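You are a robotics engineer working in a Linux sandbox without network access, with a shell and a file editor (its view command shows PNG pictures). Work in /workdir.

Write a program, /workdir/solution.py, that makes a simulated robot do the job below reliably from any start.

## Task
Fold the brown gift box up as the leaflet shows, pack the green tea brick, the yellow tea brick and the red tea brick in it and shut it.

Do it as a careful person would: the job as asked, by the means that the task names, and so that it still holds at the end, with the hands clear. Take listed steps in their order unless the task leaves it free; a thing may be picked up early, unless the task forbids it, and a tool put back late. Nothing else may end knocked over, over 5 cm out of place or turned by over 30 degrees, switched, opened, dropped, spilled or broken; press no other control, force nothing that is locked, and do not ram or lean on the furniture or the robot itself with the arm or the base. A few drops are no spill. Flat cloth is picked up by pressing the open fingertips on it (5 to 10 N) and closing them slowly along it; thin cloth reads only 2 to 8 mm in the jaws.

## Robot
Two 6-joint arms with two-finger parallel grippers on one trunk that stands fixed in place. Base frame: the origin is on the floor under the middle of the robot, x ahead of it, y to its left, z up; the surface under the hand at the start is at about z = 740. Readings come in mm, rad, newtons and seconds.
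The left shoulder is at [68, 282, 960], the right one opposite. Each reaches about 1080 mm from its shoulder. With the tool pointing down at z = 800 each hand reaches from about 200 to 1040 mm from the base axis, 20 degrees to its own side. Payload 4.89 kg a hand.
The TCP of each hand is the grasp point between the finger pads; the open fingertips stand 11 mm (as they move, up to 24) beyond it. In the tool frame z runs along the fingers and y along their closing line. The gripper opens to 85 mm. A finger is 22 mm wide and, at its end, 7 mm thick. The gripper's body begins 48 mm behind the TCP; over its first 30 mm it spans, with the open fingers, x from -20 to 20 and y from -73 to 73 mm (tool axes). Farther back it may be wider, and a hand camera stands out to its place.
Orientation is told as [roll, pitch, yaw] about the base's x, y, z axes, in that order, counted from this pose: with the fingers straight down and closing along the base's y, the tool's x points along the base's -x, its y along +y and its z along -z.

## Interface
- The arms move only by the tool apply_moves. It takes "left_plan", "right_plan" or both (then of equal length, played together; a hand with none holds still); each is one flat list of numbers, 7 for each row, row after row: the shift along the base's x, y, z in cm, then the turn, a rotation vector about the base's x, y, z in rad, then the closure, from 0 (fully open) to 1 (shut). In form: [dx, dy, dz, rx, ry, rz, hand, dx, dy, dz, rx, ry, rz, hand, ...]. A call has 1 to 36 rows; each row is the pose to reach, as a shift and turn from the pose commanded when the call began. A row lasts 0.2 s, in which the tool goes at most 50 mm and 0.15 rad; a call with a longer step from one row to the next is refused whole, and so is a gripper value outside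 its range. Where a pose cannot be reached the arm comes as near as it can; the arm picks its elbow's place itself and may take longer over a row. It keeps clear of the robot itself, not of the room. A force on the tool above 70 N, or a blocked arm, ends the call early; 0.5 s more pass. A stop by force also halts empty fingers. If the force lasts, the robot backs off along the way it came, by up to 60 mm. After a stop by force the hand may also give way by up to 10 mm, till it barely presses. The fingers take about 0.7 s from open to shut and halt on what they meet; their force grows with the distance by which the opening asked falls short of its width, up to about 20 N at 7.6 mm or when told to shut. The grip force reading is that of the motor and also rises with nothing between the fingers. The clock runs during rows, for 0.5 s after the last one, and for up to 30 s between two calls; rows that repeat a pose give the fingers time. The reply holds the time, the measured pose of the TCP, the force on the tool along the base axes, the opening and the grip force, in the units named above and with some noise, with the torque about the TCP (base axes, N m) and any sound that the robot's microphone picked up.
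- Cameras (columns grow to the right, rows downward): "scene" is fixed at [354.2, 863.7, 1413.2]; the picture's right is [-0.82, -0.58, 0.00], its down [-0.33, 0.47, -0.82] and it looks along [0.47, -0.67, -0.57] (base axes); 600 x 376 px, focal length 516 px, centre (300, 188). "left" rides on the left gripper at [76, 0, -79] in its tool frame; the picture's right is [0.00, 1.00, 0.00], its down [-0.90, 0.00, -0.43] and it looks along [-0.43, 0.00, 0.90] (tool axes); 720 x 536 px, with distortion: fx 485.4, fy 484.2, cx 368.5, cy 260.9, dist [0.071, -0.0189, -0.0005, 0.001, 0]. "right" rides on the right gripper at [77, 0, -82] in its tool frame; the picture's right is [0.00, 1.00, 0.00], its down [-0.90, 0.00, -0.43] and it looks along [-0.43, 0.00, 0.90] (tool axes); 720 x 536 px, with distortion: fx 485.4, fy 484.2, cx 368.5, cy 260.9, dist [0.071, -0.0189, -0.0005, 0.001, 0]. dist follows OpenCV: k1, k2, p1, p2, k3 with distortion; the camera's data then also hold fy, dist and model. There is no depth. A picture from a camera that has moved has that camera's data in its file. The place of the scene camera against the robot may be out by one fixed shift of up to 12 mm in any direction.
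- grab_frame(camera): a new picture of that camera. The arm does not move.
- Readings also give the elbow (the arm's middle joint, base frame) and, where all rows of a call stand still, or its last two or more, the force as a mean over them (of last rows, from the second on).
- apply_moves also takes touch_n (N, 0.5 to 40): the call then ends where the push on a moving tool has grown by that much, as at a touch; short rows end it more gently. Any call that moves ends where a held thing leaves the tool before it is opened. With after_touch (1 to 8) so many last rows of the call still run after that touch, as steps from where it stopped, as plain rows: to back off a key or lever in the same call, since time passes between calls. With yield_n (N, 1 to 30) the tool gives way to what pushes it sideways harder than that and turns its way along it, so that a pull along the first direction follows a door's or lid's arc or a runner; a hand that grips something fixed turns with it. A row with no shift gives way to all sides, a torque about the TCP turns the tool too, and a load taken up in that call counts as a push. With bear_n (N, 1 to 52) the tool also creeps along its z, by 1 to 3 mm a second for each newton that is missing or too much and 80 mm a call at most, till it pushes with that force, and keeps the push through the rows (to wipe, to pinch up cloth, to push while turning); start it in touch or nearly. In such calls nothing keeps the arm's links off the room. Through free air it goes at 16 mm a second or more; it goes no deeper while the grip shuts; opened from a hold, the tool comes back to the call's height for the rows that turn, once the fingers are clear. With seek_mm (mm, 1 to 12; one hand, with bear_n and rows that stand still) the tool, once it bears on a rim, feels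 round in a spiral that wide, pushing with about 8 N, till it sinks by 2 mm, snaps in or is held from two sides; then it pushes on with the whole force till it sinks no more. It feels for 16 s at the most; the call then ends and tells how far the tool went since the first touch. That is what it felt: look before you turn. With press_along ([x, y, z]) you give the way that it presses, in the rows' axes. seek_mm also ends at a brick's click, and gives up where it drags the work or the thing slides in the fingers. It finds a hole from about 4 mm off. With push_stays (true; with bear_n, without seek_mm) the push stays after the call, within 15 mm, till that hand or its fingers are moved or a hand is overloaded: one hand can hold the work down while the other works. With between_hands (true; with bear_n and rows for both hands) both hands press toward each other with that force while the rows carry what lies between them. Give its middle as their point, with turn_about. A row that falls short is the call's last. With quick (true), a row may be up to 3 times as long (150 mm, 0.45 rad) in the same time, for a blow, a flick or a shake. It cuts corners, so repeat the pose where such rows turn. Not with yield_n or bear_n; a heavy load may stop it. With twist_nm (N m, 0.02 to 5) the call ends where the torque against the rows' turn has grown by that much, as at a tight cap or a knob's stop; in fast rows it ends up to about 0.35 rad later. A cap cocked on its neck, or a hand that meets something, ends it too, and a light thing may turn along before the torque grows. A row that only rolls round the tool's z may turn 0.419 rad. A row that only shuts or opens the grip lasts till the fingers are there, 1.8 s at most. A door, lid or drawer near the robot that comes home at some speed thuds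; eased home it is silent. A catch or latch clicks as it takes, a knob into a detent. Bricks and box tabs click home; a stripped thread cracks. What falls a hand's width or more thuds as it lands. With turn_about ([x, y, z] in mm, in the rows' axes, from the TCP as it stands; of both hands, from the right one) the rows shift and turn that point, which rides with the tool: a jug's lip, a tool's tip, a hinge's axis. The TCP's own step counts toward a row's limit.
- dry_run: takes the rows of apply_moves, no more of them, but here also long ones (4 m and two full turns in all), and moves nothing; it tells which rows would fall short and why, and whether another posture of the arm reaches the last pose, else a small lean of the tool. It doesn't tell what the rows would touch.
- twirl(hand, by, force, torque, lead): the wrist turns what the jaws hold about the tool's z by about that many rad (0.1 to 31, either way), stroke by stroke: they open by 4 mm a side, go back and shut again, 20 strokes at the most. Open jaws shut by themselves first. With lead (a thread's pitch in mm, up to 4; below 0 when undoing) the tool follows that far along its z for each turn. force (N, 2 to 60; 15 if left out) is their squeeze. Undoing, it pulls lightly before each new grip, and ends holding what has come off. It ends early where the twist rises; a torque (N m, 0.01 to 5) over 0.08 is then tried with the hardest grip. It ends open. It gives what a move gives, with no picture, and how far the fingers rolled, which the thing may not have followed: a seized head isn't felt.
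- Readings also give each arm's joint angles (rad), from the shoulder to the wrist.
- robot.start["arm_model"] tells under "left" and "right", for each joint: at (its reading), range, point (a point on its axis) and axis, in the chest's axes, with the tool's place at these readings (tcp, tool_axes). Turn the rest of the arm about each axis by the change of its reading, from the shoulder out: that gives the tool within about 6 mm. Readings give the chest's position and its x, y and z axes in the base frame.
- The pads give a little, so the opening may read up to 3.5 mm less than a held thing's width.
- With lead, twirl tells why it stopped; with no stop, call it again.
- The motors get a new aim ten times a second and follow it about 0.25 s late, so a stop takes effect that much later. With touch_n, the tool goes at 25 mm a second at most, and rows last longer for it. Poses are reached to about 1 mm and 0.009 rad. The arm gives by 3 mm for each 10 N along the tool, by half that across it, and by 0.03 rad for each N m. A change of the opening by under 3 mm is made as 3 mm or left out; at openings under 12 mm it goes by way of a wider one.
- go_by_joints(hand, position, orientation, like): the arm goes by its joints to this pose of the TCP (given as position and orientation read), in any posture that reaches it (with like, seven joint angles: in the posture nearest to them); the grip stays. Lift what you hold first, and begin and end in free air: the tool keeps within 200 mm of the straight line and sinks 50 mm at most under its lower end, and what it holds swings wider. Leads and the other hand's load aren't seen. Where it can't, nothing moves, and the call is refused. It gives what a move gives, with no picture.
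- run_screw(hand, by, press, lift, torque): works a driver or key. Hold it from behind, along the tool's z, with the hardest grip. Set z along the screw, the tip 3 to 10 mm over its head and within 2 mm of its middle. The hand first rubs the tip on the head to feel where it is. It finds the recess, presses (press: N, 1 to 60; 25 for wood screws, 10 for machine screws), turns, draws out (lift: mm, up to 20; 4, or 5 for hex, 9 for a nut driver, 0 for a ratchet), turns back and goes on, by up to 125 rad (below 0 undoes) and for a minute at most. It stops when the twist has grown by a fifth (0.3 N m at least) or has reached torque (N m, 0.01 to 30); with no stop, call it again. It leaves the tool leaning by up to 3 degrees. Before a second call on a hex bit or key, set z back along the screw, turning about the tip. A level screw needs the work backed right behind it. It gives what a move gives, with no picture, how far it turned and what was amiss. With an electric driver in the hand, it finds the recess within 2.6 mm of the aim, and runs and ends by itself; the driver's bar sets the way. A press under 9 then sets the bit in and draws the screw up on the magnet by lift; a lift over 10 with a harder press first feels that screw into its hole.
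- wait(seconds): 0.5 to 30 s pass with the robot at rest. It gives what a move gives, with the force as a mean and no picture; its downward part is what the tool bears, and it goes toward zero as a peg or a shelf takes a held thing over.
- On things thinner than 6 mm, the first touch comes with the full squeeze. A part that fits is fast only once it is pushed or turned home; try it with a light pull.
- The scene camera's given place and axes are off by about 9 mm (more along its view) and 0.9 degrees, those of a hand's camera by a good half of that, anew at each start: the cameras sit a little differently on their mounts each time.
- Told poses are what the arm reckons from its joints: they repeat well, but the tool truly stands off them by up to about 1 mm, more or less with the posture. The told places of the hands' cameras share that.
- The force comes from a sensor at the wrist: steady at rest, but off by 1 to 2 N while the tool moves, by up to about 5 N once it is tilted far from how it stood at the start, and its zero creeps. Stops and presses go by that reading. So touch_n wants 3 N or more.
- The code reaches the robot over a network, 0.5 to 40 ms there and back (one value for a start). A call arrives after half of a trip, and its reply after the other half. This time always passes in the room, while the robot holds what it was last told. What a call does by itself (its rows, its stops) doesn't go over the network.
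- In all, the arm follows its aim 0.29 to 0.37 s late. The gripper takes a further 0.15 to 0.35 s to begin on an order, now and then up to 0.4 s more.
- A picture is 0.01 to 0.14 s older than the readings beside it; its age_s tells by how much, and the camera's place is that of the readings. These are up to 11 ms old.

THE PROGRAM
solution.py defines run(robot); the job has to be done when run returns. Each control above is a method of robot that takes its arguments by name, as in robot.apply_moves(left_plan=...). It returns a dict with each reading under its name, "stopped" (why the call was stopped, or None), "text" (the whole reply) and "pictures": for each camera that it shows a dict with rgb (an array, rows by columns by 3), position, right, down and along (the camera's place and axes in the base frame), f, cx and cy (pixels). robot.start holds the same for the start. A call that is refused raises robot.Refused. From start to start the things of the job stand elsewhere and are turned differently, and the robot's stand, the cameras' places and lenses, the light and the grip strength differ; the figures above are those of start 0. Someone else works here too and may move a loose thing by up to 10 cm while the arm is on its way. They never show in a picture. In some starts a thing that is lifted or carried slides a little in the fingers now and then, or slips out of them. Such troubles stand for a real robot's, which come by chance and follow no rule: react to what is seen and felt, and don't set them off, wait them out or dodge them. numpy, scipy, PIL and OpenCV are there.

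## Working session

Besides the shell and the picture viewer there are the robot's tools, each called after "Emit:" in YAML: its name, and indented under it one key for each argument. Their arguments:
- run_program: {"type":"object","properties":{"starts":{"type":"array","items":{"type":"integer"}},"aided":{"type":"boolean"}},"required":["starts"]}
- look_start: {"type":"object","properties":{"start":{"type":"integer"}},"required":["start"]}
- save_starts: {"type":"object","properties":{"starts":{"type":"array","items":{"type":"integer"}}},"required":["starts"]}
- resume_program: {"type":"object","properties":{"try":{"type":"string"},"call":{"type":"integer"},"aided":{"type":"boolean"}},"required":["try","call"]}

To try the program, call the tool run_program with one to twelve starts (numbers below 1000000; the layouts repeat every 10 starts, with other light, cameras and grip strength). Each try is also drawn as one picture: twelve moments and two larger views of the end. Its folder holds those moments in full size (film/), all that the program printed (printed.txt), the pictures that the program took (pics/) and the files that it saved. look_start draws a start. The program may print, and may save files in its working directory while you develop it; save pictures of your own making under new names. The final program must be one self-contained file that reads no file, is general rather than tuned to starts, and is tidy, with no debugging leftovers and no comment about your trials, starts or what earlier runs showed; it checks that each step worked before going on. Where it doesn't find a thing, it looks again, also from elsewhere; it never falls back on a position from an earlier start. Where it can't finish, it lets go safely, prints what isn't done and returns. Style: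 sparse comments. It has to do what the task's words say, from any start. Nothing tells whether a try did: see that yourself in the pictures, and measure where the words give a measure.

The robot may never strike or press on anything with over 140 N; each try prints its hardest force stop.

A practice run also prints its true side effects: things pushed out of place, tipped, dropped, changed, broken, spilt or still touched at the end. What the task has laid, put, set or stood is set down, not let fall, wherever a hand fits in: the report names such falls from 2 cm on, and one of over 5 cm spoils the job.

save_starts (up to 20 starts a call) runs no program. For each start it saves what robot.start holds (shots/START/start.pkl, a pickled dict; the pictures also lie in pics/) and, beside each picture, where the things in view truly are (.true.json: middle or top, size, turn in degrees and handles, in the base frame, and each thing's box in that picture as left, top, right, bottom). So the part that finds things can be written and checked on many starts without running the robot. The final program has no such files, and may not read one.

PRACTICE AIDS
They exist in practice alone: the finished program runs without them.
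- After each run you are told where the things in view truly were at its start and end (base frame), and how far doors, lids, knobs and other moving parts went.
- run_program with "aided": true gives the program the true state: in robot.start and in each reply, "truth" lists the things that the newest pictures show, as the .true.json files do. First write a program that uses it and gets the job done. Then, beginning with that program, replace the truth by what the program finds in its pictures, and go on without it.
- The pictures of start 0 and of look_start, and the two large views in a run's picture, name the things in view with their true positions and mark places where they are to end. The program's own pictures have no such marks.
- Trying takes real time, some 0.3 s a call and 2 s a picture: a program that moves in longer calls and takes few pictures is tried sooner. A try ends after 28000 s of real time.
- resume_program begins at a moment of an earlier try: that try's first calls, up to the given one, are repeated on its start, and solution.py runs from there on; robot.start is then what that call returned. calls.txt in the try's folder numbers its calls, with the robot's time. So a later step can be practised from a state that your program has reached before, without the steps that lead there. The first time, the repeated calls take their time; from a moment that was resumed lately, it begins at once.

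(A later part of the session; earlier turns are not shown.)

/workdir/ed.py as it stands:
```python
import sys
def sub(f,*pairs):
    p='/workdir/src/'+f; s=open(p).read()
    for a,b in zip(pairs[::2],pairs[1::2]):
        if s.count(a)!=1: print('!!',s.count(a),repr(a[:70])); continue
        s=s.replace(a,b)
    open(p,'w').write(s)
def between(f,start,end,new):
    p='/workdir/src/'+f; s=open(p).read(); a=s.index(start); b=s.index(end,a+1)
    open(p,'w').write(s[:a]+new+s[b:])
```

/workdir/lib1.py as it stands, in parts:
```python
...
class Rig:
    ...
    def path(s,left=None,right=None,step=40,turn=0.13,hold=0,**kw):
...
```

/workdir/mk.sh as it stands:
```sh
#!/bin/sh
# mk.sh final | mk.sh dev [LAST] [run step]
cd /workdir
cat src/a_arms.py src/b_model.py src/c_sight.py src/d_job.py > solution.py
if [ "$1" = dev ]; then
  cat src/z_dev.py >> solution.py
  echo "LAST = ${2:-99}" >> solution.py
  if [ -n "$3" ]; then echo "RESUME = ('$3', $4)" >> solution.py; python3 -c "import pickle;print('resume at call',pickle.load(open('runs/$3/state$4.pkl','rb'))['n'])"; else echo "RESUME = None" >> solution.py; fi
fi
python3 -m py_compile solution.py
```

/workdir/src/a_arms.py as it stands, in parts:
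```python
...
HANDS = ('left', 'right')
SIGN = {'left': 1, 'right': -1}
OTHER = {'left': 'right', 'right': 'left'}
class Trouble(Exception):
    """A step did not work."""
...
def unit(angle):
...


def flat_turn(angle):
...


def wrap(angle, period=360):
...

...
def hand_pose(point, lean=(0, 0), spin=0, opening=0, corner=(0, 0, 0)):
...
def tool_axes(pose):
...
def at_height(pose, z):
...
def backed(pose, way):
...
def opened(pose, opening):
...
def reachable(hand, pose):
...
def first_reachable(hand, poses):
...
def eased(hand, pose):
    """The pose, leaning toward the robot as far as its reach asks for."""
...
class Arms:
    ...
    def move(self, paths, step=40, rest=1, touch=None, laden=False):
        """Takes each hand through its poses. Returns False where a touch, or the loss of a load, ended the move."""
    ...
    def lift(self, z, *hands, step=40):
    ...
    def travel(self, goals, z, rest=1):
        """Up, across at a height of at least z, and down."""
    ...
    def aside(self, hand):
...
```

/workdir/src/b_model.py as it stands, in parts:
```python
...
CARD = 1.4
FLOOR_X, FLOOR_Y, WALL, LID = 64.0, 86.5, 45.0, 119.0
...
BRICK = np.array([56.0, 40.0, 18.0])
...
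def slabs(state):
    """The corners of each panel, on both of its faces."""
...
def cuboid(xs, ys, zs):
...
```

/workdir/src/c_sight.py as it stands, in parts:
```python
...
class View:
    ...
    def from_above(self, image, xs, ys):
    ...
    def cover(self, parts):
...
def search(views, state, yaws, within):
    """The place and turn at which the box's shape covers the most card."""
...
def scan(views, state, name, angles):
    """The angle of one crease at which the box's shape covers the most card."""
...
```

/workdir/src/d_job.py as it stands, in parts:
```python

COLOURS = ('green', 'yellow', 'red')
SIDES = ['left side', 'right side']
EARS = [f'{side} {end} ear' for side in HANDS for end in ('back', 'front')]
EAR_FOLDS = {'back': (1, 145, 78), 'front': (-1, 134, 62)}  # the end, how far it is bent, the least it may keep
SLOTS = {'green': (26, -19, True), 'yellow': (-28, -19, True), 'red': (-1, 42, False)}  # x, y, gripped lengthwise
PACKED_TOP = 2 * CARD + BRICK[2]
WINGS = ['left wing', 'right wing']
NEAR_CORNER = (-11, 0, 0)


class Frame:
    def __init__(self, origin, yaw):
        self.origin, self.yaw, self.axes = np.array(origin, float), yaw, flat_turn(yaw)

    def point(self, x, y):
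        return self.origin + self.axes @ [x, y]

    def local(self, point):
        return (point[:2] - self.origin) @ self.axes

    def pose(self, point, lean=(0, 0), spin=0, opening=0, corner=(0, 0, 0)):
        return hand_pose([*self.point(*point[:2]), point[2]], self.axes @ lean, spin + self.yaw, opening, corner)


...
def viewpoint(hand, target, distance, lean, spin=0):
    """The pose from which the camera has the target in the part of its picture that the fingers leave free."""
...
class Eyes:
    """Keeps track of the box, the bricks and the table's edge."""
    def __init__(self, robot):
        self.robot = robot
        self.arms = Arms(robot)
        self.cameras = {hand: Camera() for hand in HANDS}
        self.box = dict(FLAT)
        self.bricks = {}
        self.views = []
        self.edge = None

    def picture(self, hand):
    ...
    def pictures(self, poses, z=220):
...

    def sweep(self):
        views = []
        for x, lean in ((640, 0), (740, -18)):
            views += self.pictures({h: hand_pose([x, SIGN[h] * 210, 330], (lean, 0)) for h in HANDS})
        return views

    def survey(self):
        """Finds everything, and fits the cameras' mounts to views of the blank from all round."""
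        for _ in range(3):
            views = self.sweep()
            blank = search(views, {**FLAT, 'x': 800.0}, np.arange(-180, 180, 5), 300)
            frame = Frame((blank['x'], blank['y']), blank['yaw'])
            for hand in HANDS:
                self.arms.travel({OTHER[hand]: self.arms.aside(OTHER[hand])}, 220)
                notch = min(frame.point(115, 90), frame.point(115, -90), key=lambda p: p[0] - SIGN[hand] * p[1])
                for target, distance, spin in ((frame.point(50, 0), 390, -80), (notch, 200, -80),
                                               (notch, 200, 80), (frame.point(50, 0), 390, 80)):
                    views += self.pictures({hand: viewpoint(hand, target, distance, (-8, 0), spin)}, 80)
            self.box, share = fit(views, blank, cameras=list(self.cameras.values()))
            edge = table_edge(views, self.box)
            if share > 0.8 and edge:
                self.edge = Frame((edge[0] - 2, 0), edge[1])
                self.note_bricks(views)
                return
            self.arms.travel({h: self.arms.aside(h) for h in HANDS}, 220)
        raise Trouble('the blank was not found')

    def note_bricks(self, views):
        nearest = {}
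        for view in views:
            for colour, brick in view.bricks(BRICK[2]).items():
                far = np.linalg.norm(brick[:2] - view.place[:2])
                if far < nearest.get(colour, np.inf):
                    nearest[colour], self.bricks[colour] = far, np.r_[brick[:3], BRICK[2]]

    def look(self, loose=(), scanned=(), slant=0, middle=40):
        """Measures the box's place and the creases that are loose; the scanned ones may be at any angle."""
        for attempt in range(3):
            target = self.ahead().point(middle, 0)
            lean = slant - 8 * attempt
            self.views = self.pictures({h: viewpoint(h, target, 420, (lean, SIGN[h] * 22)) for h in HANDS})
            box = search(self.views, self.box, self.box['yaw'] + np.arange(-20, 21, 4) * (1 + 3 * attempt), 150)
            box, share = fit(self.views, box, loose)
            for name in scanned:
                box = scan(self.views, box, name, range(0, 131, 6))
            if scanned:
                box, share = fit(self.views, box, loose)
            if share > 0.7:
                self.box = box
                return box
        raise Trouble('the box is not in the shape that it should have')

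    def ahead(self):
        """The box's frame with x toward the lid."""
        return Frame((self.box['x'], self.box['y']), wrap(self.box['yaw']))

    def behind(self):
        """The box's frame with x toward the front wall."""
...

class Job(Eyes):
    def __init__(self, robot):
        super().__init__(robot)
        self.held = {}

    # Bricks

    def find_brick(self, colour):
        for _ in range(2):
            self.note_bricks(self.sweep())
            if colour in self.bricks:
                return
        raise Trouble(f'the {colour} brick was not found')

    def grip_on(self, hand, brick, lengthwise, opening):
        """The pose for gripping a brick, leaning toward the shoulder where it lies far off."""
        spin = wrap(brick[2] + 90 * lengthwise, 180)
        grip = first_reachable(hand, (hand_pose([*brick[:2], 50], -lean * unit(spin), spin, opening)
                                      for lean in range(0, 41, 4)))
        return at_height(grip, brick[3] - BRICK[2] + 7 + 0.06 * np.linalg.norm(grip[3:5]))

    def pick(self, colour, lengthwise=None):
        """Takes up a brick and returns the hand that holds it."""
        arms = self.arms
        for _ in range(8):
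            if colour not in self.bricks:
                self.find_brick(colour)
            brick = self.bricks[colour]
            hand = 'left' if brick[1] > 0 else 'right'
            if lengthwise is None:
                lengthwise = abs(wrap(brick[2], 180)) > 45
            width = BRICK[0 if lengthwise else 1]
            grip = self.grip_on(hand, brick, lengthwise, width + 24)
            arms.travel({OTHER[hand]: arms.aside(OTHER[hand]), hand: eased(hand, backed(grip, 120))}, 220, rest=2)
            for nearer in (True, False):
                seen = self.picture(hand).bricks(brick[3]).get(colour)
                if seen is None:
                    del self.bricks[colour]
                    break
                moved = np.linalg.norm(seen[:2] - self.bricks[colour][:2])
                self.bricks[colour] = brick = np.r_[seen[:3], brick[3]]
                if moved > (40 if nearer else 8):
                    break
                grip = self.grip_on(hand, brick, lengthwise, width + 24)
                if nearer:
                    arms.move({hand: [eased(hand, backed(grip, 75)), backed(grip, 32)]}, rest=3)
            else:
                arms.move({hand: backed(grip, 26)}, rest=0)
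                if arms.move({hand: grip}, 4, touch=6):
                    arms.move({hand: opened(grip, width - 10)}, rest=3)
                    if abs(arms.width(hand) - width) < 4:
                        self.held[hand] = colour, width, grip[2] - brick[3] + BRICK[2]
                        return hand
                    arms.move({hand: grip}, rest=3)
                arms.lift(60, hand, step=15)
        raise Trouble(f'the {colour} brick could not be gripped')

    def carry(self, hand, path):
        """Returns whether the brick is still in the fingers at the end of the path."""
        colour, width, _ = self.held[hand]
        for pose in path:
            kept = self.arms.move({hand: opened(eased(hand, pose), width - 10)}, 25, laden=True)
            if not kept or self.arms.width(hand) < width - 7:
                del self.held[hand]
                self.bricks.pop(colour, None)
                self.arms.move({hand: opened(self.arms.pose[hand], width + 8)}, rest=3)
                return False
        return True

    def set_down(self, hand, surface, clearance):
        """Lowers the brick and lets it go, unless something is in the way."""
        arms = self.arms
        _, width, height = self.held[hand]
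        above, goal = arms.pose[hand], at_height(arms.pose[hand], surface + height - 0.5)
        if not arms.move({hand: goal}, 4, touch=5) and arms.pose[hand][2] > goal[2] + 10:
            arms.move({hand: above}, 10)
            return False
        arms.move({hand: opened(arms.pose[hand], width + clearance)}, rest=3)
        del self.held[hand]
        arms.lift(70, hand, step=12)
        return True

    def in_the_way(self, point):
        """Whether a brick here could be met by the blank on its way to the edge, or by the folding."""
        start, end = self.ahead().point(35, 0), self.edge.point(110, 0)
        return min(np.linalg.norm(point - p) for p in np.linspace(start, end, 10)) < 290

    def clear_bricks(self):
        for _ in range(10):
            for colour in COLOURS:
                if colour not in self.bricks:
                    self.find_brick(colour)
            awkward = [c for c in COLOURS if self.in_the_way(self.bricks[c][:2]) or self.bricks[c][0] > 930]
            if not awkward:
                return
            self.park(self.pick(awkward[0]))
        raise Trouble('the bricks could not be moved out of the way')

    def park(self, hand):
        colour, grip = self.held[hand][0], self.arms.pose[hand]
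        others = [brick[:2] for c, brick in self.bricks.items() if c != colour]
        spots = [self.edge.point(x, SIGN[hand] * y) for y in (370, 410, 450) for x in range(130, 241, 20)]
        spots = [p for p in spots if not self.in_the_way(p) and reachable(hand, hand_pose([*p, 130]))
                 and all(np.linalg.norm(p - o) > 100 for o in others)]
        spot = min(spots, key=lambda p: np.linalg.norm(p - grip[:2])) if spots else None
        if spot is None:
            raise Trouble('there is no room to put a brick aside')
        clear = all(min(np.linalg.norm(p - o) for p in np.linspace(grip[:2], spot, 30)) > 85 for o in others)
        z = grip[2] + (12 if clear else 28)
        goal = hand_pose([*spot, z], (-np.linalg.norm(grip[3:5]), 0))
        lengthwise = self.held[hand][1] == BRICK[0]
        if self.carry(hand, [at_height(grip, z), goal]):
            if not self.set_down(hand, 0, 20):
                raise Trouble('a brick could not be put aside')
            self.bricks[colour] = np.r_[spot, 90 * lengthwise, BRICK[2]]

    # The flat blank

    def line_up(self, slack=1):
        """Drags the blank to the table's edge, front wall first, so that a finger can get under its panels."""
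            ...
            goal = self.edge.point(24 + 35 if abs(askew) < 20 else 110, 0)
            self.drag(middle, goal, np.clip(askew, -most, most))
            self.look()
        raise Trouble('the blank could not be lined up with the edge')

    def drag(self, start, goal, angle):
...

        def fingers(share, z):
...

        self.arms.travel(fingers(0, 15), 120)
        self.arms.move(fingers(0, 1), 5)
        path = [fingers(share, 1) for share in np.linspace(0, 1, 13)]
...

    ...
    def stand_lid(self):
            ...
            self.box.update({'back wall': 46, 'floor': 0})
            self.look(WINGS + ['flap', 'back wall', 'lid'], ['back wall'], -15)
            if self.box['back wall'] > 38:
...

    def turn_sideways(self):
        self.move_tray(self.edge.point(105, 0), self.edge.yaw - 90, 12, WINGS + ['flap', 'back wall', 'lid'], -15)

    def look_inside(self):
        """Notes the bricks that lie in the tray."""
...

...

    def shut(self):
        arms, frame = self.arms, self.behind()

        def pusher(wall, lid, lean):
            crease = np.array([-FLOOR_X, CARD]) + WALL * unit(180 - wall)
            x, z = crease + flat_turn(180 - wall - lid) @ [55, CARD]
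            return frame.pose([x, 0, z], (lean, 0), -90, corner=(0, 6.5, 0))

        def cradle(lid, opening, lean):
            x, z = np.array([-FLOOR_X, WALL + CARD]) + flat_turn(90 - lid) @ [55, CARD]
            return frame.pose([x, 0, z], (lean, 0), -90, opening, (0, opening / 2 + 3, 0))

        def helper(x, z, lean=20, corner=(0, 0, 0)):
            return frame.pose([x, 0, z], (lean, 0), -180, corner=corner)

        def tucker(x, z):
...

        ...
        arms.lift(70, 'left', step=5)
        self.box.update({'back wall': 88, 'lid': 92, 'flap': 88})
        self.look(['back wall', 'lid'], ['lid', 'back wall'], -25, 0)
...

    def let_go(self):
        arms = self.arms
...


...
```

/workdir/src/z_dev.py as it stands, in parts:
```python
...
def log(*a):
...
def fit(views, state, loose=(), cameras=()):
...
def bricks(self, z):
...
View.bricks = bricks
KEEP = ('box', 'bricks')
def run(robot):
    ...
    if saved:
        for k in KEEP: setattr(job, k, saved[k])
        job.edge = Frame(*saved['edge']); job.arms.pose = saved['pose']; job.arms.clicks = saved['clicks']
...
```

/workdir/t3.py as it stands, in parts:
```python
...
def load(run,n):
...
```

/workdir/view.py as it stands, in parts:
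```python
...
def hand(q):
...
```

```bash
cd /workdir; cat > ev.py <<'E'
"""Lists where bricks or the box moved while not gripped, and how bricks sat in the hand."""
import sys,pickle,glob,numpy as np
for D in sorted(sum((glob.glob('runs/'+a+'*') for a in sys.argv[1:]),[])):
    H=pickle.load(open(D+'/hist.pkl','rb')); out=[]; known=[]; box=None
    for n,Q,T,o,yaw,B in H:
        tips=[q[:3] for q in Q.values()]
        for b in B:
            c=np.array(b['centre']); d=min(np.linalg.norm(c-t) for t in tips)
            if b.get('tilt',0)>4: out.append(f'{n}tilt{b["tilt"]}')
            if d<35: 
                known.append(c); continue
            if known and len(known)>=3 and min(np.linalg.norm(c[:2]-k[:2]) for k in known)>8: out.append(f'{n}new{c.round().astype(int).tolist()}')
            known.append(c)
    print(D,out)
E
python3 ev.py 037; for D in runs/037*; do echo $D $(grep -c "bricks z18" $D/full.txt) $(grep "bricks z8" $D/full.txt | sed 's/.*\] bricks z8. //; s/err.*//' | awk '{print $NF}' | tr '\n' ' '); done
```

```text
runs/037_start10 []
runs/037_start12 []
runs/037_start13 []
runs/037_start14 ['39 new[778, -214, 749]']
runs/037_start15 ['27 new[713, -344, 749]']
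runs/037_start17 []
runs/037_start18 []
runs/037_start19 ['27 new[807, -170, 749]']
runs/037_start10 22 86.6] 86.8] 86.5]
runs/037_start12 20 85.5] 84.7] 85.6]
runs/037_start13 22 86.5] 85.1] 86.8]
runs/037_start14 26 83.7] 85.1] 80.4]
runs/037_start15 26 84.3] 86.7] 84.7]
runs/037_start17 20 ] 87.4] 85.6]
runs/037_start18 24 84.8] 84.8] 85.1]
runs/037_start19 24 85.3] 82.6] 84.6]
```

```bash
cd /workdir; python3 - <<'E'
import json,glob,numpy as np
edges={0:576,1:625,2:576,3:625,4:622,5:580,6:675,7:576,8:576,9:576}
for s in range(10):
    T={}
    for k in (s,s+10):
      for f in glob.glob(f'shots/{k}/pics/*.true.json'):
        d=json.load(open(f)); d=d if isinstance(d,list) else d.get('things',d)
        for t in d:
            if 'gift box ' in t['name']: continue
            T[(t['name'],tuple(np.round(t.get('centre',[0,0])[:2])))]=t
    print(s,edges[s],[(k[0][:5],int(k[1][0]-edges[s]),int(k[1][1]),t.get('yaw')) for k,t in T.items()])
E
grep -n "bricks z83" runs/037_start17/full.txt | head -2
```

```text
0 576 [('brown', 200, 100, -113.0), ('tea b', 134, -158, -48.0), ('tea b', 258, -204, 38.0), ('tea b', 62, 356, 41.0), ('leafl', 484, 495, -74.0)]
1 625 [('brown', 141, -71, -62.0), ('tea b', 265, -291, 43.0), ('tea b', 441, -199, -117.0), ('tea b', 230, 220, 92.0)]
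2 576 [('brown', 252, 2, 4.0), ('tea b', 220, -297, -111.0), ('tea b', 50, -77, 127.0), ('tea b', 264, 342, -61.0)]
3 625 [('brown', 140, -35, -103.0), ('tea b', 99, -254, 126.0), ('tea b', 393, -207, -94.0), ('tea b', 213, 320, 35.0)]
4 622 [('brown', 151, 18, -108.0), ('tea b', 102, -216, 74.0), ('tea b', 219, -227, -44.0), ('tea b', 226, 279, 22.0)]
5 580 [('brown', 203, 4, -89.0), ('tea b', 90, -258, 114.0), ('tea b', 258, -243, 85.0), ('tea b', 259, 238, -21.0)]
6 675 [('brown', 171, 55, 59.0), ('tea b', 60, -181, -124.0), ('tea b', 257, -279, 35.0), ('tea b', 237, 314, 12.0)]
7 576 [('brown', 198, 102, -159.0), ('tea b', 160, -190, 12.0), ('tea b', 235, -279, 98.0), ('tea b', 332, 383, 78.0)]
8 576 [('brown', 188, 79, -50.0), ('tea b', 276, -215, -41.0), ('tea b', 357, -74, -119.0), ('tea b', 179, 339, 171.0)]
9 576 [('brown', 159, 63, -81.0), ('tea b', 173, -157, -157.0), ('tea b', 255, -337, -20.0), ('tea b', 185, 317, 127.0)]
236:  [216] bricks z83 green[701.6  24.6   0.1  87. ] err[ 1.6 -3.4  0.1  1. ] 
261:  [241] bricks z83 yellow[701.9 -29.3   0.4  87.4] err[ 0.9 -4.3  0.4  0.4] 
```

```bash
cd /workdir; python3 - <<'E'
import pickle
s=pickle.load(open('shots/0/start.pkl','rb'))
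m=s['arm_model']['right']
print([ (j['at'],j['range']) for j in (m['joints'] if isinstance(m,dict) else m)])
E
cat lab.py | head -40; cat t1.py | head -30
```

```text
import pickle,json,glob,sys,time
for f in ('a_arms','b_model','c_sight'): exec(compile(open(f'/workdir/src/{f}.py').read(),f,'exec'))
np.set_printoptions(precision=1,suppress=True,linewidth=200)
class Fake:
    def __init__(s,st): s.start=st
def overlay(v,state=None,scale=1):
    im=np.clip(v.rgb[:,:,::-1],0,255).astype(np.uint8).copy()
    im[v.free==0]//=2
    im[(v.card>0)&(cv2.erode(v.card,disc(3))==0)]=(255,0,255)
    if state:
        i,f=v.outline(state)
        for u in v.pixels(rim(state,i,f)): cv2.circle(im,tuple(np.round(u*8).astype(int)),10,(0,255,255),-1,cv2.LINE_AA,3)
    im=im[::-1,::-1]
    return cv2.resize(im,None,fx=scale,fy=scale,interpolation=cv2.INTER_AREA)
def sheet(ims,n,name='my/t.png'):
    ims=list(ims); ims+=[ims[0]*0]*(-len(ims)%n)
    cv2.imwrite('/workdir/'+name,np.vstack([np.hstack(ims[i:i+n]) for i in range(0,len(ims),n)]))
from lab import *
ims=[]
for s in range(20):
    st=pickle.load(open(f'shots/{s}/start.pkl','rb')); A=Arms(Fake(st))
    cams={h:Camera() for h in HANDS}; V=[View(st['pictures'][h],cams[h],A.pose[h]) for h in HANDS]
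    T=[t for h in ('left','right','scene') for t in (lambda d:d if isinstance(d,list) else d['things'])(json.load(open(f'shots/{s}/pics/000_{h}.true.json')))]
    b=[t for t in T if t['name']=='brown gift box'][0]
    t0=time.time(); S=search(V,{**FLAT,'x':780,'y':0},np.arange(-180,180,5),200); t1=time.time()
    S,q=fit(V,S,cameras=list(cams.values())); t2=time.time()
    o=f"{s} {np.array([S['x']-b['centre'][0],S['y']-b['centre'][1],wrap(S['yaw']-b['yaw']-90)])} q{q:.2f} {t1-t0:.1f}s {t2-t1:.1f}s edge {np.array(table_edge(V,S) or 0)} "
    for v in V:
        for c,p in v.bricks(18).items():
            t=min([t for t in T if t['name']=='tea brick'],key=lambda t:np.hypot(*(p[:2]-t['centre'][:2])))
            o+=f"{c[0]}{np.r_[p[:2]-t['centre'][:2],wrap(p[2]-t['yaw'],180),p[3]]} "
    print(o)
    if s in(1,6,10): ims+=[overlay(v,S,.7) for v in V]
sheet(ims,3)Traceback (most recent call last):
  File "<stdin>", line 4, in <module>
KeyError: 'joints'
```

```bash
cd /workdir; python3 - <<'E'
import pickle
s=pickle.load(open('shots/0/start.pkl','rb'))
m=s['arm_model']['right']
for k,v in m.items(): print(k,v)
E
grep -A1 -B1 "bricks z8" runs/037_start17/full.txt | tail -3 | cut -c1-120
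```

```text
at [0.17558, 0.37612, 0.0, 1.39801, 1.77378, 1.57097, 0.17558]
range [[-2.96706, 2.96706], [-1.65806, 1.95477], [0.0, 0.0], [0.03491, 2.86234], [-1.15192, 4.76475], [-2.96706, 2.96706], [-3.05433, 3.05433]]
point [[60.0, -420.0, 0.0], [35.9, -284.1, 0.0], [35.9, -284.1, 0.0], [212.5, -385.8, 395.3], [590.5, -318.8, 316.1], [568.4, -193.8, 316.1], [666.8, -176.3, 216.0]]
axis [[0.0, 0.0, 1.0], [-0.1746, 0.9846, 0.0], [0.0, 0.0, 0.0], [-0.1746, 0.9846, 0.0], [0.1746, -0.9846, 0.0], [-0.9846, -0.1746, 0.0004], [-0.0004, -0.0002, -1.0]]
slides [False, False, False, False, False, False, False]
tcp [666.7, -176.4, 74.0]
tool_axes [[-1.0, 0.0, 0.0004], [0.0, 1.0, -0.0002], [-0.0004, -0.0002, -1.0]]
[263] l:[ 0 42 73] F[-0.3 -1.1 -0.6] w40.0 box[-1  0] 0  BW=46 FW=89 IW=99 LBE=88 LFE=90 LW=91? LS=89? FL=59? RBE=88 RFE
  [264] bricks z83 red[639.    2.   -0.4  85.6] err[ 1.   1.  -0.4  1.6] 
[265] l:[-2 41 73] F[-0.4 -0.3 -0.4] w40.0 box[-1  0] 0  BW=46 FW=89 IW=99 LBE=88 LFE=90 LW=91? LS=89? FL=59? RBE=88 RFE
```

```bash
cd /workdir; python3 - <<'E'
import sys; sys.path.insert(0,'.')
from ed import *
between('d_job.py','COLOURS = ','class Frame','''COLOURS = ('green', 'yellow', 'red')
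SIDES = ['left side', 'right side']
EARS = [f'{side} {end} ear' for side in HANDS for end in ('back', 'front')]
WINGS = ['left wing', 'right wing']
LID_PARTS = WINGS + ['flap', 'back wall', 'lid']
NEAR_CORNER = (-11, 0, 0)
# Which end of the side, how far the ear is bent, and the least of that which it has to keep.
EAR_FOLDS = {'back': (1, 145, 78), 'front': (-1, 134, 62)}
# Places in the tray, best first: x toward the front wall, y, and the width by which the brick is gripped.
SLOTS = ((26, -26, 56), (-28, -26, 56), (-1, 40, 40), (-1, 47, 40), (-1, -47, 40),
         (26, 34, 56), (-28, 34, 56), (26, -34, 56), (-28, -34, 56))


''')
sub('d_job.py','''        return (point[:2] - self.origin) @ self.axes''','''        return (point[..., :2] - self.origin) @ self.axes''',
'''        self.views = []
''','''        self.overview = []
''','''    def sweep(self):
        views = []
        for x, lean in ((640, 0), (740, -18)):
            views += self.pictures({h: hand_pose([x, SIGN[h] * 210, 330], (lean, 0)) for h in HANDS})
        return views
''','''    def sweep(self, attempt):
        views, y = [], (210, 140, 330)[attempt]
        for x, lean in ((640, 0), (740, -18)):
            views += self.pictures({h: hand_pose([x, SIGN[h] * y, 330], (lean, 0)) for h in HANDS})
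        self.overview = list(views)
        return views
''','''        for _ in range(3):
            views = self.sweep()
''','''        for attempt in range(3):
            views = self.sweep(attempt)
''',"np.r_[brick[:3], BRICK[2]]\n","brick[:3]\n")
between('d_job.py','    def look(self','    def ahead(self','''    def find_brick(self, colour):
        for attempt in range(3):
            if colour not in self.bricks:
                self.note_bricks(self.sweep(attempt))
        if colour not in self.bricks:
            raise Trouble(f'the {colour} brick was not found')
        return self.bricks[colour]

    def look(self, loose=(), scanned=(), slant=0, middle=40):
        """Measures the box's place and the creases that are loose; the scanned ones may be at any angle."""
        for attempt in range(3):
            target = self.ahead().point(middle, 0)
            views = self.pictures({h: viewpoint(h, target, 420, (slant - 8 * attempt, SIGN[h] * 22)) for h in HANDS})
            box = search(views, self.box, self.box['yaw'] + np.arange(-20, 21, 4) * (1 + 3 * attempt), 150)
            box, share = fit(views, box, loose)
            for name in scanned:
                box = scan(views, box, name, range(0, 131, 6))
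            if scanned:
                box, share = fit(views, box, loose)
            if share > 0.7:
                self.box = box
                return views
        raise Trouble('the box is not in the shape that it should have')

    def box_has_moved(self):
        """Whether the hands, from where they are, see the mat where the box should be."""
        views = [self.picture(hand) for hand in HANDS]
        covers = [view.cover(slabs(self.box)) & view.free for view in views]
        bare = sum(int((cover & view.mat).sum()) for cover, view in zip(covers, views))
        return bare > 0.06 * sum(int(cover.sum()) for cover in covers)

    def is_bare(self, point):
        xs, ys = (middle + np.arange(-70.0, 71, 10) for middle in point)
        mat = sum(int(view.from_above(view.mat & view.free, xs, ys).sum()) for view in self.overview)
        return mat > 0.8 * sum(int(view.from_above(view.free, xs, ys).sum()) for view in self.overview)

    def clear_of_box(self, pose):
        """Whether a hand in this pose, with a brick in it, keeps off the parts of the box that stand up."""
        half = pose[6] / 2
        hand = np.vstack([cuboid((-11, 11), (-half - 16, -half, half, half + 16), [0]), cuboid((-28, 28), (-20, 20), [7]),
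                          cuboid((-15, 15), (-75, 75), [-80]), cuboid((50, 100), (-25, 25), [-85]),
                          cuboid((-40, 40), (-40, 40), [-115])]) @ tool_axes(pose).T + pose[:3]
        hand[:, :2] = self.ahead().local(hand)
        parts = [part for part in slabs({**self.box, 'x': 0, 'y': 0, 'yaw': 0}) if part[:, 2].max() > 15]
        return not any(((hand > part.min(0) - (8, 8, 200)) & (hand < part.max(0) + 8)).all(1).any() for part in parts)

''')
between('d_job.py','class Job(Eyes)','    # The flat blank','''class Job(Eyes):
    def __init__(self, robot):
        super().__init__(robot)
        self.held = {}
        self.packed = {}

    # Bricks

    def grip_on(self, hand, brick, spin, width):
        """The pose for gripping a brick, leaning toward the shoulder where it lies far off."""
        spin += wrap(brick[2] - spin, 90)
        grip = first_reachable(hand, (hand_pose([*brick[:2], 50], -lean * unit(wrap(spin, 180)), spin, width + 24)
                                      for lean in range(0, 41, 4)))
        return at_height(grip, 7 + 0.06 * np.linalg.norm(grip[3:5]))

    def ways_to_grip(self, hand, brick, wanted):
        """Spin and width of each grip that the box leaves room for, the best first."""
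        ways = [(wrap(brick[2] + 90 * k), BRICK[1 - k % 2]) for k in range(4)]
        ways = [way for way in ways if abs(way[0]) < 140 and self.clear_of_box(self.grip_on(hand, brick, *way))]
        if not ways:
            raise Trouble('a brick lies too near the box to be gripped')
        return sorted(ways, key=lambda way: (way[1] != wanted, abs(way[0])))

    def pick(self, colour, wanted=None):
        """Takes up a brick, by the width wanted if that can be done, and returns the hand that holds it."""
        arms, misses = self.arms, 0
        for _ in range(10):
            brick = self.find_brick(colour)
            hand = 'left' if brick[1] > 0 else 'right'
            ways = self.ways_to_grip(hand, brick, wanted)
            spin, width = ways[misses // 2 % len(ways)]
            grip = self.grip_on(hand, brick, spin, width)
            arms.travel({OTHER[hand]: arms.aside(OTHER[hand]), hand: eased(hand, backed(grip, 120))}, 220, rest=2)
            for nearer in (True, False):
                seen = self.picture(hand).bricks(BRICK[2]).get(colour)
                if seen is None:
                    del self.bricks[colour]
                    break
                moved = np.linalg.norm(seen[:2] - brick[:2])
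                self.bricks[colour] = brick = seen[:3]
                if moved > (25 if nearer else 8):
                    break
                grip = self.grip_on(hand, brick, spin, width)
                if nearer:
                    arms.move({hand: [eased(hand, backed(grip, 75)), backed(grip, 32)]}, rest=3)
            else:
                arms.move({hand: backed(grip, 26)}, rest=0)
                if arms.move({hand: grip}, 4, touch=6):
                    arms.move({hand: opened(grip, width - 10)}, rest=3)
                    if abs(arms.width(hand) - width) < 4:
                        self.held[hand] = colour, width, grip[2]
                        del self.bricks[colour]
                        return hand
                    arms.move({hand: grip}, rest=3)
                arms.lift(60, hand, step=15)
                misses += 1
        raise Trouble(f'the {colour} brick could not be gripped')

    def shift(self, hand, *path):
        """Moves a brick. Returns whether it is still in the fingers."""
        arms, width = self.arms, self.held[hand][1]
        kept = arms.move({hand: [opened(eased(hand, pose), width - 10) for pose in path]}, 25, laden=True)
        if kept and arms.width(hand) > width - 7:
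            return True
        del self.held[hand]
        arms.move({hand: opened(arms.pose[hand], width + 8)}, rest=3)
        return False

    def carry(self, hand, *goals):
        """Takes a brick over each goal in turn, as low as the box allows. Returns whether it is still held."""
        for goal in goals:
            start = self.arms.pose[hand]
            for z in (35, 72, 175):
                way = at_height(start, z), opened(at_height(goal, z), start[6])
                if all(self.clear_of_box(eased(hand, pose)) for pose in np.linspace(*way, 40)):
                    break
            if not self.shift(hand, *way):
                return False
        return True

    def set_down(self, hand, surface, clearance):
        """Lowers the brick and lets it go, unless something is in the way."""
        arms = self.arms
        _, width, height = self.held[hand]
        above, goal = arms.pose[hand], at_height(arms.pose[hand], surface + height - 0.5)
        if not arms.move({hand: goal}, 4, touch=5, laden=True):
            if arms.pose[hand][2] > goal[2] + 12 and arms.width(hand) > width - 7:
                arms.move({hand: above}, 10)
                return False
        arms.move({hand: opened(arms.pose[hand], width + clearance)}, rest=3)
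        del self.held[hand]
        arms.lift(70, hand, step=12)
        return True

    def in_the_way(self, point):
        """Whether a brick here could be met by the blank on its way to the edge, or by the folding."""
        start, end = self.ahead().point(35, 0), self.edge.point(110, 0)
        return min(np.linalg.norm(point - p) for p in np.linspace(start, end, 10)) < 290

    def clear_bricks(self):
        for _ in range(10):
            awkward = [c for c in COLOURS if self.in_the_way(self.find_brick(c)[:2]) or self.bricks[c][0] > 930]
            if not awkward:
                return
            self.park(self.pick(awkward[0]))
        raise Trouble('the bricks could not be moved out of the way')

    def park(self, hand):
        (colour, width, _), grip = self.held[hand], self.arms.pose[hand]
        spots = [self.edge.point(x, SIGN[hand] * y) for y in (370, 410, 450) for x in range(130, 241, 20)]
        spots = [p for p in spots if not self.in_the_way(p) and reachable(hand, hand_pose([*p, 130]))
                 and all(np.linalg.norm(p - brick[:2]) > 100 for brick in self.bricks.values())]
        lean = np.linalg.norm(grip[3:5])
        for spot in sorted(spots, key=lambda p: (not self.is_bare(p), np.linalg.norm(p - grip[:2]))):
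            if not self.carry(hand, hand_pose([*spot, 0], (lean if abs(grip[5]) > 90 else -lean, 0))):
                return
            if self.set_down(hand, 0, 20):
                self.bricks[colour] = np.r_[spot, 90 * (width == BRICK[0])]
                return
        raise Trouble('there is no room to put a brick aside')

''')
sub('d_job.py','''            self.drag(middle, goal, np.clip(askew, -most, most))
            self.look()
''','''            self.drag(middle, goal, np.clip(askew, -most, most))
            self.note_bricks(self.look())
            self.clear_bricks()
''','''        self.arms.travel(fingers(0, 15), 120)
''','''        self.arms.travel(fingers(0, 15), 120, rest=2)
        if self.box_has_moved():
            return
''',"self.look(WINGS + ['flap', 'back wall', 'lid'], ['back wall'], -15)","self.look(LID_PARTS, ['back wall'], -15)",
"12, WINGS + ['flap', 'back wall', 'lid'], -15)","12, LID_PARTS, -15)")
between('d_job.py','    def look_inside(self','    def shut(self','''    # Packing

    def look_inside(self, expected):
        """Notes the middle, half extents and top of each brick that lies in the tray."""
        arms, frame = self.arms, self.behind()
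        arms.travel({'right': arms.aside('right')}, 220)
        for distance, lean in ((250, 0), (220, -10), (300, 8)):
            view, = self.pictures({'left': viewpoint('left', frame.origin, distance, (lean, 0))})
            for colour, brick in view.bricks(2 * CARD + BRICK[2]).items():
                middle, half = frame.local(brick), np.abs(flat_turn(brick[2] - frame.yaw)) @ BRICK[:2] / 2
                if (np.abs(middle) < (FLOOR_X, FLOOR_Y)).all():
                    self.packed[colour] = middle, half, 2 * CARD + BRICK[2] * (1 + (brick[3] > 32))
                    self.bricks.pop(colour, None)
            if expected in self.packed or expected in self.bricks:
                return

    def free_slot(self):
        """A place with room for a brick and the fingers, else on another brick: x, y, width and height."""
        for x, y, width in SLOTS:
            room = (22, 38) if width == BRICK[0] else (31, 29)
            if all((np.abs(middle - (x, y)) > half + room).any() for middle, half, _ in self.packed.values()):
                return x, y, width, 2 * CARD
        middle, _, top = min(self.packed.values(), key=lambda brick: (brick[2], np.linalg.norm(brick[0])))
        return *np.clip(middle, -28, 28), BRICK[0], top

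    def put_in(self, colour):
        arms, frame = self.arms, self.behind()
        x, y, width, surface = self.free_slot()
        hand = self.pick(colour, width)
        grip, spin = arms.pose[hand], -180 if width == BRICK[0] else -90
        if np.linalg.norm(grip[3:5]) > 2 or self.held[hand][1] != width:
            self.park(hand)
            return
        start = frame.local(grip)
        if start[0] < -280:
            way = [(-300, -160, -235), (-70, -160, -235), (x, -140, spin)]
        else:
            way = [(*start * min(1, 190 / np.linalg.norm(start)), spin)]
        if not self.carry(hand, *(frame.pose([a, b, 0], spin=s) for a, b, s in way + [(x, y, spin)])):
            return
        above = at_height(arms.pose[hand], 72)
        if not self.shift(hand, above):
            return
        seen = self.picture(hand).bricks(72 - self.held[hand][2] + BRICK[2]).get(colour)
        if seen is not None:
            above[:2] -= np.clip(seen[:2] - above[:2], -10, 10)
        if self.shift(hand, above) and not self.set_down(hand, surface, 6):
            self.park(hand)

    def pack(self):
        for _ in range(10):
            missing = [colour for colour in COLOURS if colour not in self.packed]
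            if not missing:
                return
            self.put_in(missing[0])
            self.look(['back wall', 'flap'], slant=-15)
            self.look_inside(missing[0])
        raise Trouble('the bricks could not all be put in')

''')
sub('d_job.py','''    def shut(self):
''','''    def close_lid(self):
        """One hand pushes the lid over and steadies the back wall; the other tucks the flap in and presses."""
''')
between('d_job.py',"        self.box.update({'back wall': 88, 'lid': 92",'    def let_go(','''
    def shut(self):
        for _ in range(3):
            self.close_lid()
            try:
                self.box.update({'back wall': 88, 'lid': 92, 'flap': 88})
                self.look(['back wall', 'lid'], ['lid', 'back wall'], -25, 0)
            except Trouble:
                self.box.update({'back wall': 50, 'lid': 45, 'flap': 60})
                self.look(LID_PARTS, ['lid', 'back wall', 'lid'], -25, 0)
            if self.box['back wall'] + self.box['lid'] > 174:
                return
        raise Trouble('the lid does not stay shut')

''')
sub('z_dev.py',"KEEP = ('box', 'bricks')","KEEP = ('box', 'bricks', 'packed')",
"for k in KEEP: setattr(job, k, saved[k])","for k in KEEP: setattr(job, k, saved.get(k, {}))\n        job.bricks = {c: b[:3] for c, b in job.bricks.items()}",
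"KEEP =",'''_moved = Eyes.box_has_moved
def box_has_moved(self):
    r = _moved(self)
    if r: log(f'  [{SPY.n}] MOVED')
    return r
Eyes.box_has_moved = box_has_moved
KEEP =''')
E
sh mk.sh final; cat > t4.py <<'E'
import numpy as np, solution as S
np.set_printoptions(precision=0,suppress=True)
class A: pass
for edge in (576,625,675,730):
  for hand,start in (('right',(edge+130,-370,7,0,0,90,46)),('right',(edge+200,-410,7,0,0,-90,46)),('right',(edge+200,-410,7,0,0,0,46)),('left',(edge+150,370,7,0,0,0,30)),('left',(edge+62,356,7,0,0,41,30))):
   for x,y,w in S.SLOTS[:3]:
    J=S.Job.__new__(S.Job); J.box={**S.FLAT,'x':edge+105,'y':0,'yaw':-90,'left side':90,'right side':90,'front wall':90,'wall top':85,'inner wall':94,'back wall':47,'lid':1,'flap':60,'left wing':91,'right wing':91,**{e:89 for e in S.EARS}}
    J.arms=A(); J.arms.pose={hand:np.array(start,float)}; J.arms.pose[hand][6]=w-10; zs=[]
    def shift(h,*p): zs.append((int(p[-1][2]),int(S.eased(h,p[-1])[3]))); J.arms.pose[h]=S.eased(h,p[-1]); return True
    J.shift=shift; f=J.behind(); spin=-180 if w==56 else -90; st=f.local(J.arms.pose[hand])
    way=[(-300,-160,-235),(-70,-160,-235),(x,-140,spin)] if st[0]<-280 else [(*st*min(1,190/np.linalg.norm(st)),spin)]
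    J.carry(hand,*(f.pose([a,b,0],spin=s) for a,b,s in way+[(x,y,spin)]))
    if start[5] in(90,0) : print(edge,hand,start[5],(x,y),zs)
E
python3 t4.py
```

```text
576 right 90 (26, -26) [(35, 0), (35, 0), (35, 0), (72, 0)]
576 right 90 (-28, -26) [(35, 0), (35, 0), (35, 0), (72, 0)]
576 right 90 (-1, 40) [(35, 0), (35, 0), (35, 0), (72, 0)]
576 right 0 (26, -26) [(35, 0), (35, 0), (35, 0), (72, 0)]
576 right 0 (-28, -26) [(35, 0), (35, 0), (35, 0), (72, 0)]
576 right 0 (-1, 40) [(35, 0), (35, 0), (35, 0), (72, 0)]
576 left 0 (26, -26) [(35, 0), (72, 0)]
576 left 0 (-28, -26) [(35, 0), (72, 0)]
576 left 0 (-1, 40) [(35, 0), (72, 0)]
625 right 90 (26, -26) [(35, 0), (35, 0), (35, -6), (72, 0)]
625 right 90 (-28, -26) [(35, 0), (35, 0), (35, 0), (72, 0)]
625 right 90 (-1, 40) [(35, 0), (35, 0), (35, -3), (72, 0)]
625 right 0 (26, -26) [(35, 0), (35, 0), (35, -6), (72, 0)]
625 right 0 (-28, -26) [(35, 0), (35, 0), (35, 0), (72, 0)]
625 right 0 (-1, 40) [(35, 0), (35, 0), (35, -3), (72, 0)]
625 left 0 (26, -26) [(35, 0), (72, 0)]
625 left 0 (-28, -26) [(35, 0), (72, 0)]
625 left 0 (-1, 40) [(35, 0), (72, 0)]
675 right 90 (26, -26) [(35, 0), (35, -12), (35, -18), (72, 0)]
675 right 90 (-28, -26) [(35, 0), (35, -12), (35, -12), (72, 0)]
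675 right 90 (-1, 40) [(35, 0), (35, -12), (72, -15), (72, 0)]
675 right 0 (26, -26) [(35, 0), (35, -12), (35, -18), (72, 0)]
675 right 0 (-28, -26) [(35, 0), (35, -12), (35, -12), (72, 0)]
675 right 0 (-1, 40) [(35, 0), (35, -12), (72, -15), (72, 0)]
675 left 0 (26, -26) [(35, 0), (72, 0)]
675 left 0 (-28, -26) [(35, 0), (72, 0)]
675 left 0 (-1, 40) [(35, 0), (72, 0)]
730 right 90 (26, -26) [(35, -9), (175, -27), (35, -30), (175, -9)]
730 right 90 (-28, -26) [(35, -9), (175, -27), (35, -24), (72, 0)]
730 right 90 (-1, 40) [(35, -9), (175, -27), (175, -30), (175, 0)]
730 right 0 (26, -26) [(35, -9), (175, -27), (35, -30), (175, -9)]
730 right 0 (-28, -26) [(35, -9), (175, -27), (35, -24), (72, 0)]
730 right 0 (-1, 40) [(35, -9), (175, -27), (175, -30), (175, 0)]
730 left 0 (26, -26) [(35, 0), (72, 0)]
730 left 0 (-28, -26) [(35, 0), (72, -6)]
730 left 0 (-1, 40) [(35, 0), (72, 0)]
```

```bash
cd /workdir && ls && wc -l src/*.py && cat mk.sh r.sh f.sh && cat src/a_arms.py
```

```text
__pycache__
e1.py
ed.py
ev.py
f.sh
head.py
kin.py
lab.py
lib0.py
lib1.py
lib2.py
mk.sh
my
pics
r.sh
runs
shots
solution.py
src
start0
steps.py
t1.py
t2.py
t3.py
t4.py
view.py
vis0.py
  186 src/a_arms.py
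   84 src/b_model.py
  247 src/c_sight.py
  741 src/d_job.py
   93 src/z_dev.py
 1351 total
#!/bin/sh
# mk.sh final | mk.sh dev [LAST] [run step]
cd /workdir
cat src/a_arms.py src/b_model.py src/c_sight.py src/d_job.py > solution.py
if [ "$1" = dev ]; then
  cat src/z_dev.py >> solution.py
  echo "LAST = ${2:-99}" >> solution.py
  if [ -n "$3" ]; then echo "RESUME = ('$3', $4)" >> solution.py; python3 -c "import pickle;print('resume at call',pickle.load(open('runs/$3/state$4.pkl','rb'))['n'])"; else echo "RESUME = None" >> solution.py; fi
fi
python3 -m py_compile solution.py
cd /workdir; for D in $(ls -d runs/* | tail -${1:-1}); do echo "## $D"; cat $D/log.txt; tail -5 $D/printed.txt; done
#!/bin/sh
# f.sh run from to [drop regex]: compact per-call log
awk -v a="$2" -v b="$3" '{n=$1; gsub(/[^0-9]/,"",n); if ($1 ~ /^\[/ && n+0>=a && n+0<=b) print}' /workdir/runs/$1/full.txt | sed -E "s/ (${4:-XX})=[-0-9?]*//g; s/ +/ /g" | cut -c1-190
"""Folds the gift box, packs the three tea bricks and shuts the lid."""
import cv2
import numpy as np
from scipy.optimize import least_squares
from scipy.spatial.transform import Rotation

TABLE = 740.0
HANDS = ('left', 'right')
SIGN = {'left': 1, 'right': -1}
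OTHER = {'left': 'right', 'right': 'left'}


class Trouble(Exception):
    """A step did not work."""


def turn(vector):
    return Rotation.from_rotvec(vector, degrees=True).as_matrix()


def unit(angle):
    return np.array([np.cos(np.radians(angle)), np.sin(np.radians(angle))])


def flat_turn(angle):
    c, s = unit(angle)
    return np.array([[c, -s], [s, c]])


def wrap(angle, period=360):
    return (angle + period / 2) % period - period / 2


# A hand's pose is [x, y, z of the fingertips above the table, lean x, lean y, spin, opening].
# The lean tells where the wrist goes; at spin 0 the camera is on the robot's side.

def hand_pose(point, lean=(0, 0), spin=0, opening=0, corner=(0, 0, 0)):
    pose = np.r_[point, lean, spin, opening].astype(float)
    pose[:3] -= tool_axes(pose) @ corner
    return pose


def tool_axes(pose):
    return turn([-pose[4], pose[3], 0]) @ turn([0, 0, pose[5]]) @ np.diag([-1.0, 1, -1])


def tip_length(opening):
    return np.interp(opening, [0, 17, 34, 51, 68, 85], [24, 24.3, 23.3, 21.2, 17.4, 11.2])


def tcp(pose):
    return pose[:3] - tool_axes(pose)[:, 2] * tip_length(pose[6])


def at_height(pose, z):
    return np.r_[pose[:2], z, pose[3:]]


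def backed(pose, way):
    return np.r_[pose[:3] - way * tool_axes(pose)[:, 2], pose[3:]]


def opened(pose, opening):
    return np.r_[pose[:6], opening]


def reachable(hand, pose):
    wrist = pose[:3] - 265 * tool_axes(pose)[:, 2]
    return np.linalg.norm(wrist - [60, SIGN[hand] * 420, 960 - TABLE]) < 910


def first_reachable(hand, poses):
    poses = list(poses)
    return next((pose for pose in poses if reachable(hand, pose)), poses[-1])


def eased(hand, pose):
    """The pose, leaning toward the robot as far as its reach asks for."""
    return first_reachable(hand, (pose - np.r_[0, 0, 0, lean, 0, 0, 0] for lean in range(0, 41, 3)))


class Arms:
    def __init__(self, robot):
        self.robot = robot
        self.reply = robot.start
        self.clicks = 0
        self.pose = {hand: self.measured(hand) for hand in HANDS}

    def width(self, hand):
        return self.reply[hand + '_grip_width']

    def force(self, hand):
        return np.array(self.reply[hand + '_force'])

    def measured(self, hand, like=None):
        axes = Rotation.from_euler('xyz', self.reply[hand + '_orientation']).as_matrix()
        up = axes[:, 2]
        slant = max(np.hypot(*up[:2]), 1e-9)
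        lean = up[:2] / slant * np.degrees(np.arctan2(slant, up[2]))
        rest = turn([-lean[1], lean[0], 0]).T @ axes
        spin = np.degrees(np.arctan2(rest[1, 0], rest[0, 0]))
        opening = min(self.width(hand), 85)
        if like is not None:
            spin, opening = like[5] + wrap(spin - like[5]), like[6]
        tip = self.reply[hand + '_position'] - up * tip_length(opening) - [0, 0, TABLE]
        return np.r_[tip, lean, spin, opening]

    def plan(self, hand, poses):
        start, rows = self.pose[hand], []
        for pose in poses:
            spin = Rotation.from_matrix(tool_axes(pose) @ tool_axes(start).T).as_rotvec()
            rows += [*(tcp(pose) - tcp(start)) / 10, *spin, np.clip(1 - pose[6] / 85, 0, 1)]
        return [float(x) for x in rows]

    def rows(self, paths, step):
        paths = {h: p if isinstance(p, list) else [p] for h, p in paths.items()}
        rows, now = [], {h: self.pose[h] for h in paths}
        for i in range(max(map(len, paths.values()))):
            then = {h: p[min(i, len(p) - 1)] for h, p in paths.items()}
            count = 1
            for h in paths:
                change = then[h] - now[h]
                way, grip = np.linalg.norm(change[:3]), abs(change[6])
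                angle = np.linalg.norm(change[3:5]) + abs(change[5])
                count = max(count, way / step, angle / 7, (way + 0.45 * angle + 0.4 * grip) / 48,
                            grip / min(25, 2 * step))
            count = int(np.ceil(count))
            rows += [{h: now[h] + (then[h] - now[h]) * j / count for h in paths} for j in range(1, count + 1)]
            now = then
        return rows

    def move(self, paths, step=40, rest=1, touch=None, laden=False):
        """Takes each hand through its poses. Returns False where a touch, or the loss of a load, ended the move."""
        rows = self.rows(paths, step)
        rows += rows[-1:] * rest
        options = {'touch_n': touch} if touch else {}
        for _ in range(30):
            if not rows:
                return True
            part, rows = rows[:36], rows[36:]
            plans = {h + '_plan': self.plan(h, [row[h] for row in part]) for h in paths}
            self.take(self.robot.apply_moves(**plans, **options))
            self.pose.update(part[-1])
            stopped = self.reply['stopped']
            if stopped or 'out of reach' in self.reply['text']:
                wanted = dict(self.pose)
                self.pose.update({h: self.measured(h, self.pose[h]) for h in (HANDS if stopped else paths)})
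                lost = bool(stopped) and 'held thing' in stopped
                if lost and not laden:
                    gaps = [sum(np.linalg.norm((row[h] - self.pose[h])[:6]) for h in paths) for row in part]
                    left = part[min(int(np.argmin(gaps)) + 1, len(part) - 1):] + rows
                    paths = {h: [row.get(h, wanted[h]) for row in left] for h in HANDS}
                    rows = self.rows(paths, step)
                elif lost or stopped and touch:
                    return False
                else:
                    raise Trouble(stopped or 'a pose was out of reach')
        raise Trouble('a move kept being stopped')

    def take(self, reply):
        self.reply = reply
        self.clicks += sum(line.count('click') for line in reply['text'].split('\n') if line.startswith('heard'))

    def wait(self, seconds):
        self.take(self.robot.wait(seconds=seconds))

    def lifted(self, hand, z):
        pose = self.pose[hand]
        return pose if pose[2] >= z else eased(hand, at_height(pose, z))

    def lift(self, z, *hands, step=40):
        self.move({h: self.lifted(h, z) for h in hands}, step)
        for hand in hands:
            pose = self.measured(hand, self.pose[hand])
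            if np.linalg.norm((pose - self.pose[hand])[:3]) > 1.5:
                self.pose[hand] = pose

    def travel(self, goals, z, rest=1):
        """Up, across at a height of at least z, and down."""
        paths = {}
        for h, goal in goals.items():
            paths[h] = [self.lifted(h, z), eased(h, at_height(goal, max(z, goal[2]))), goal]
        self.move(paths, rest=rest)

    def aside(self, hand):
        return hand_pose([600, SIGN[hand] * 400, 260])
```

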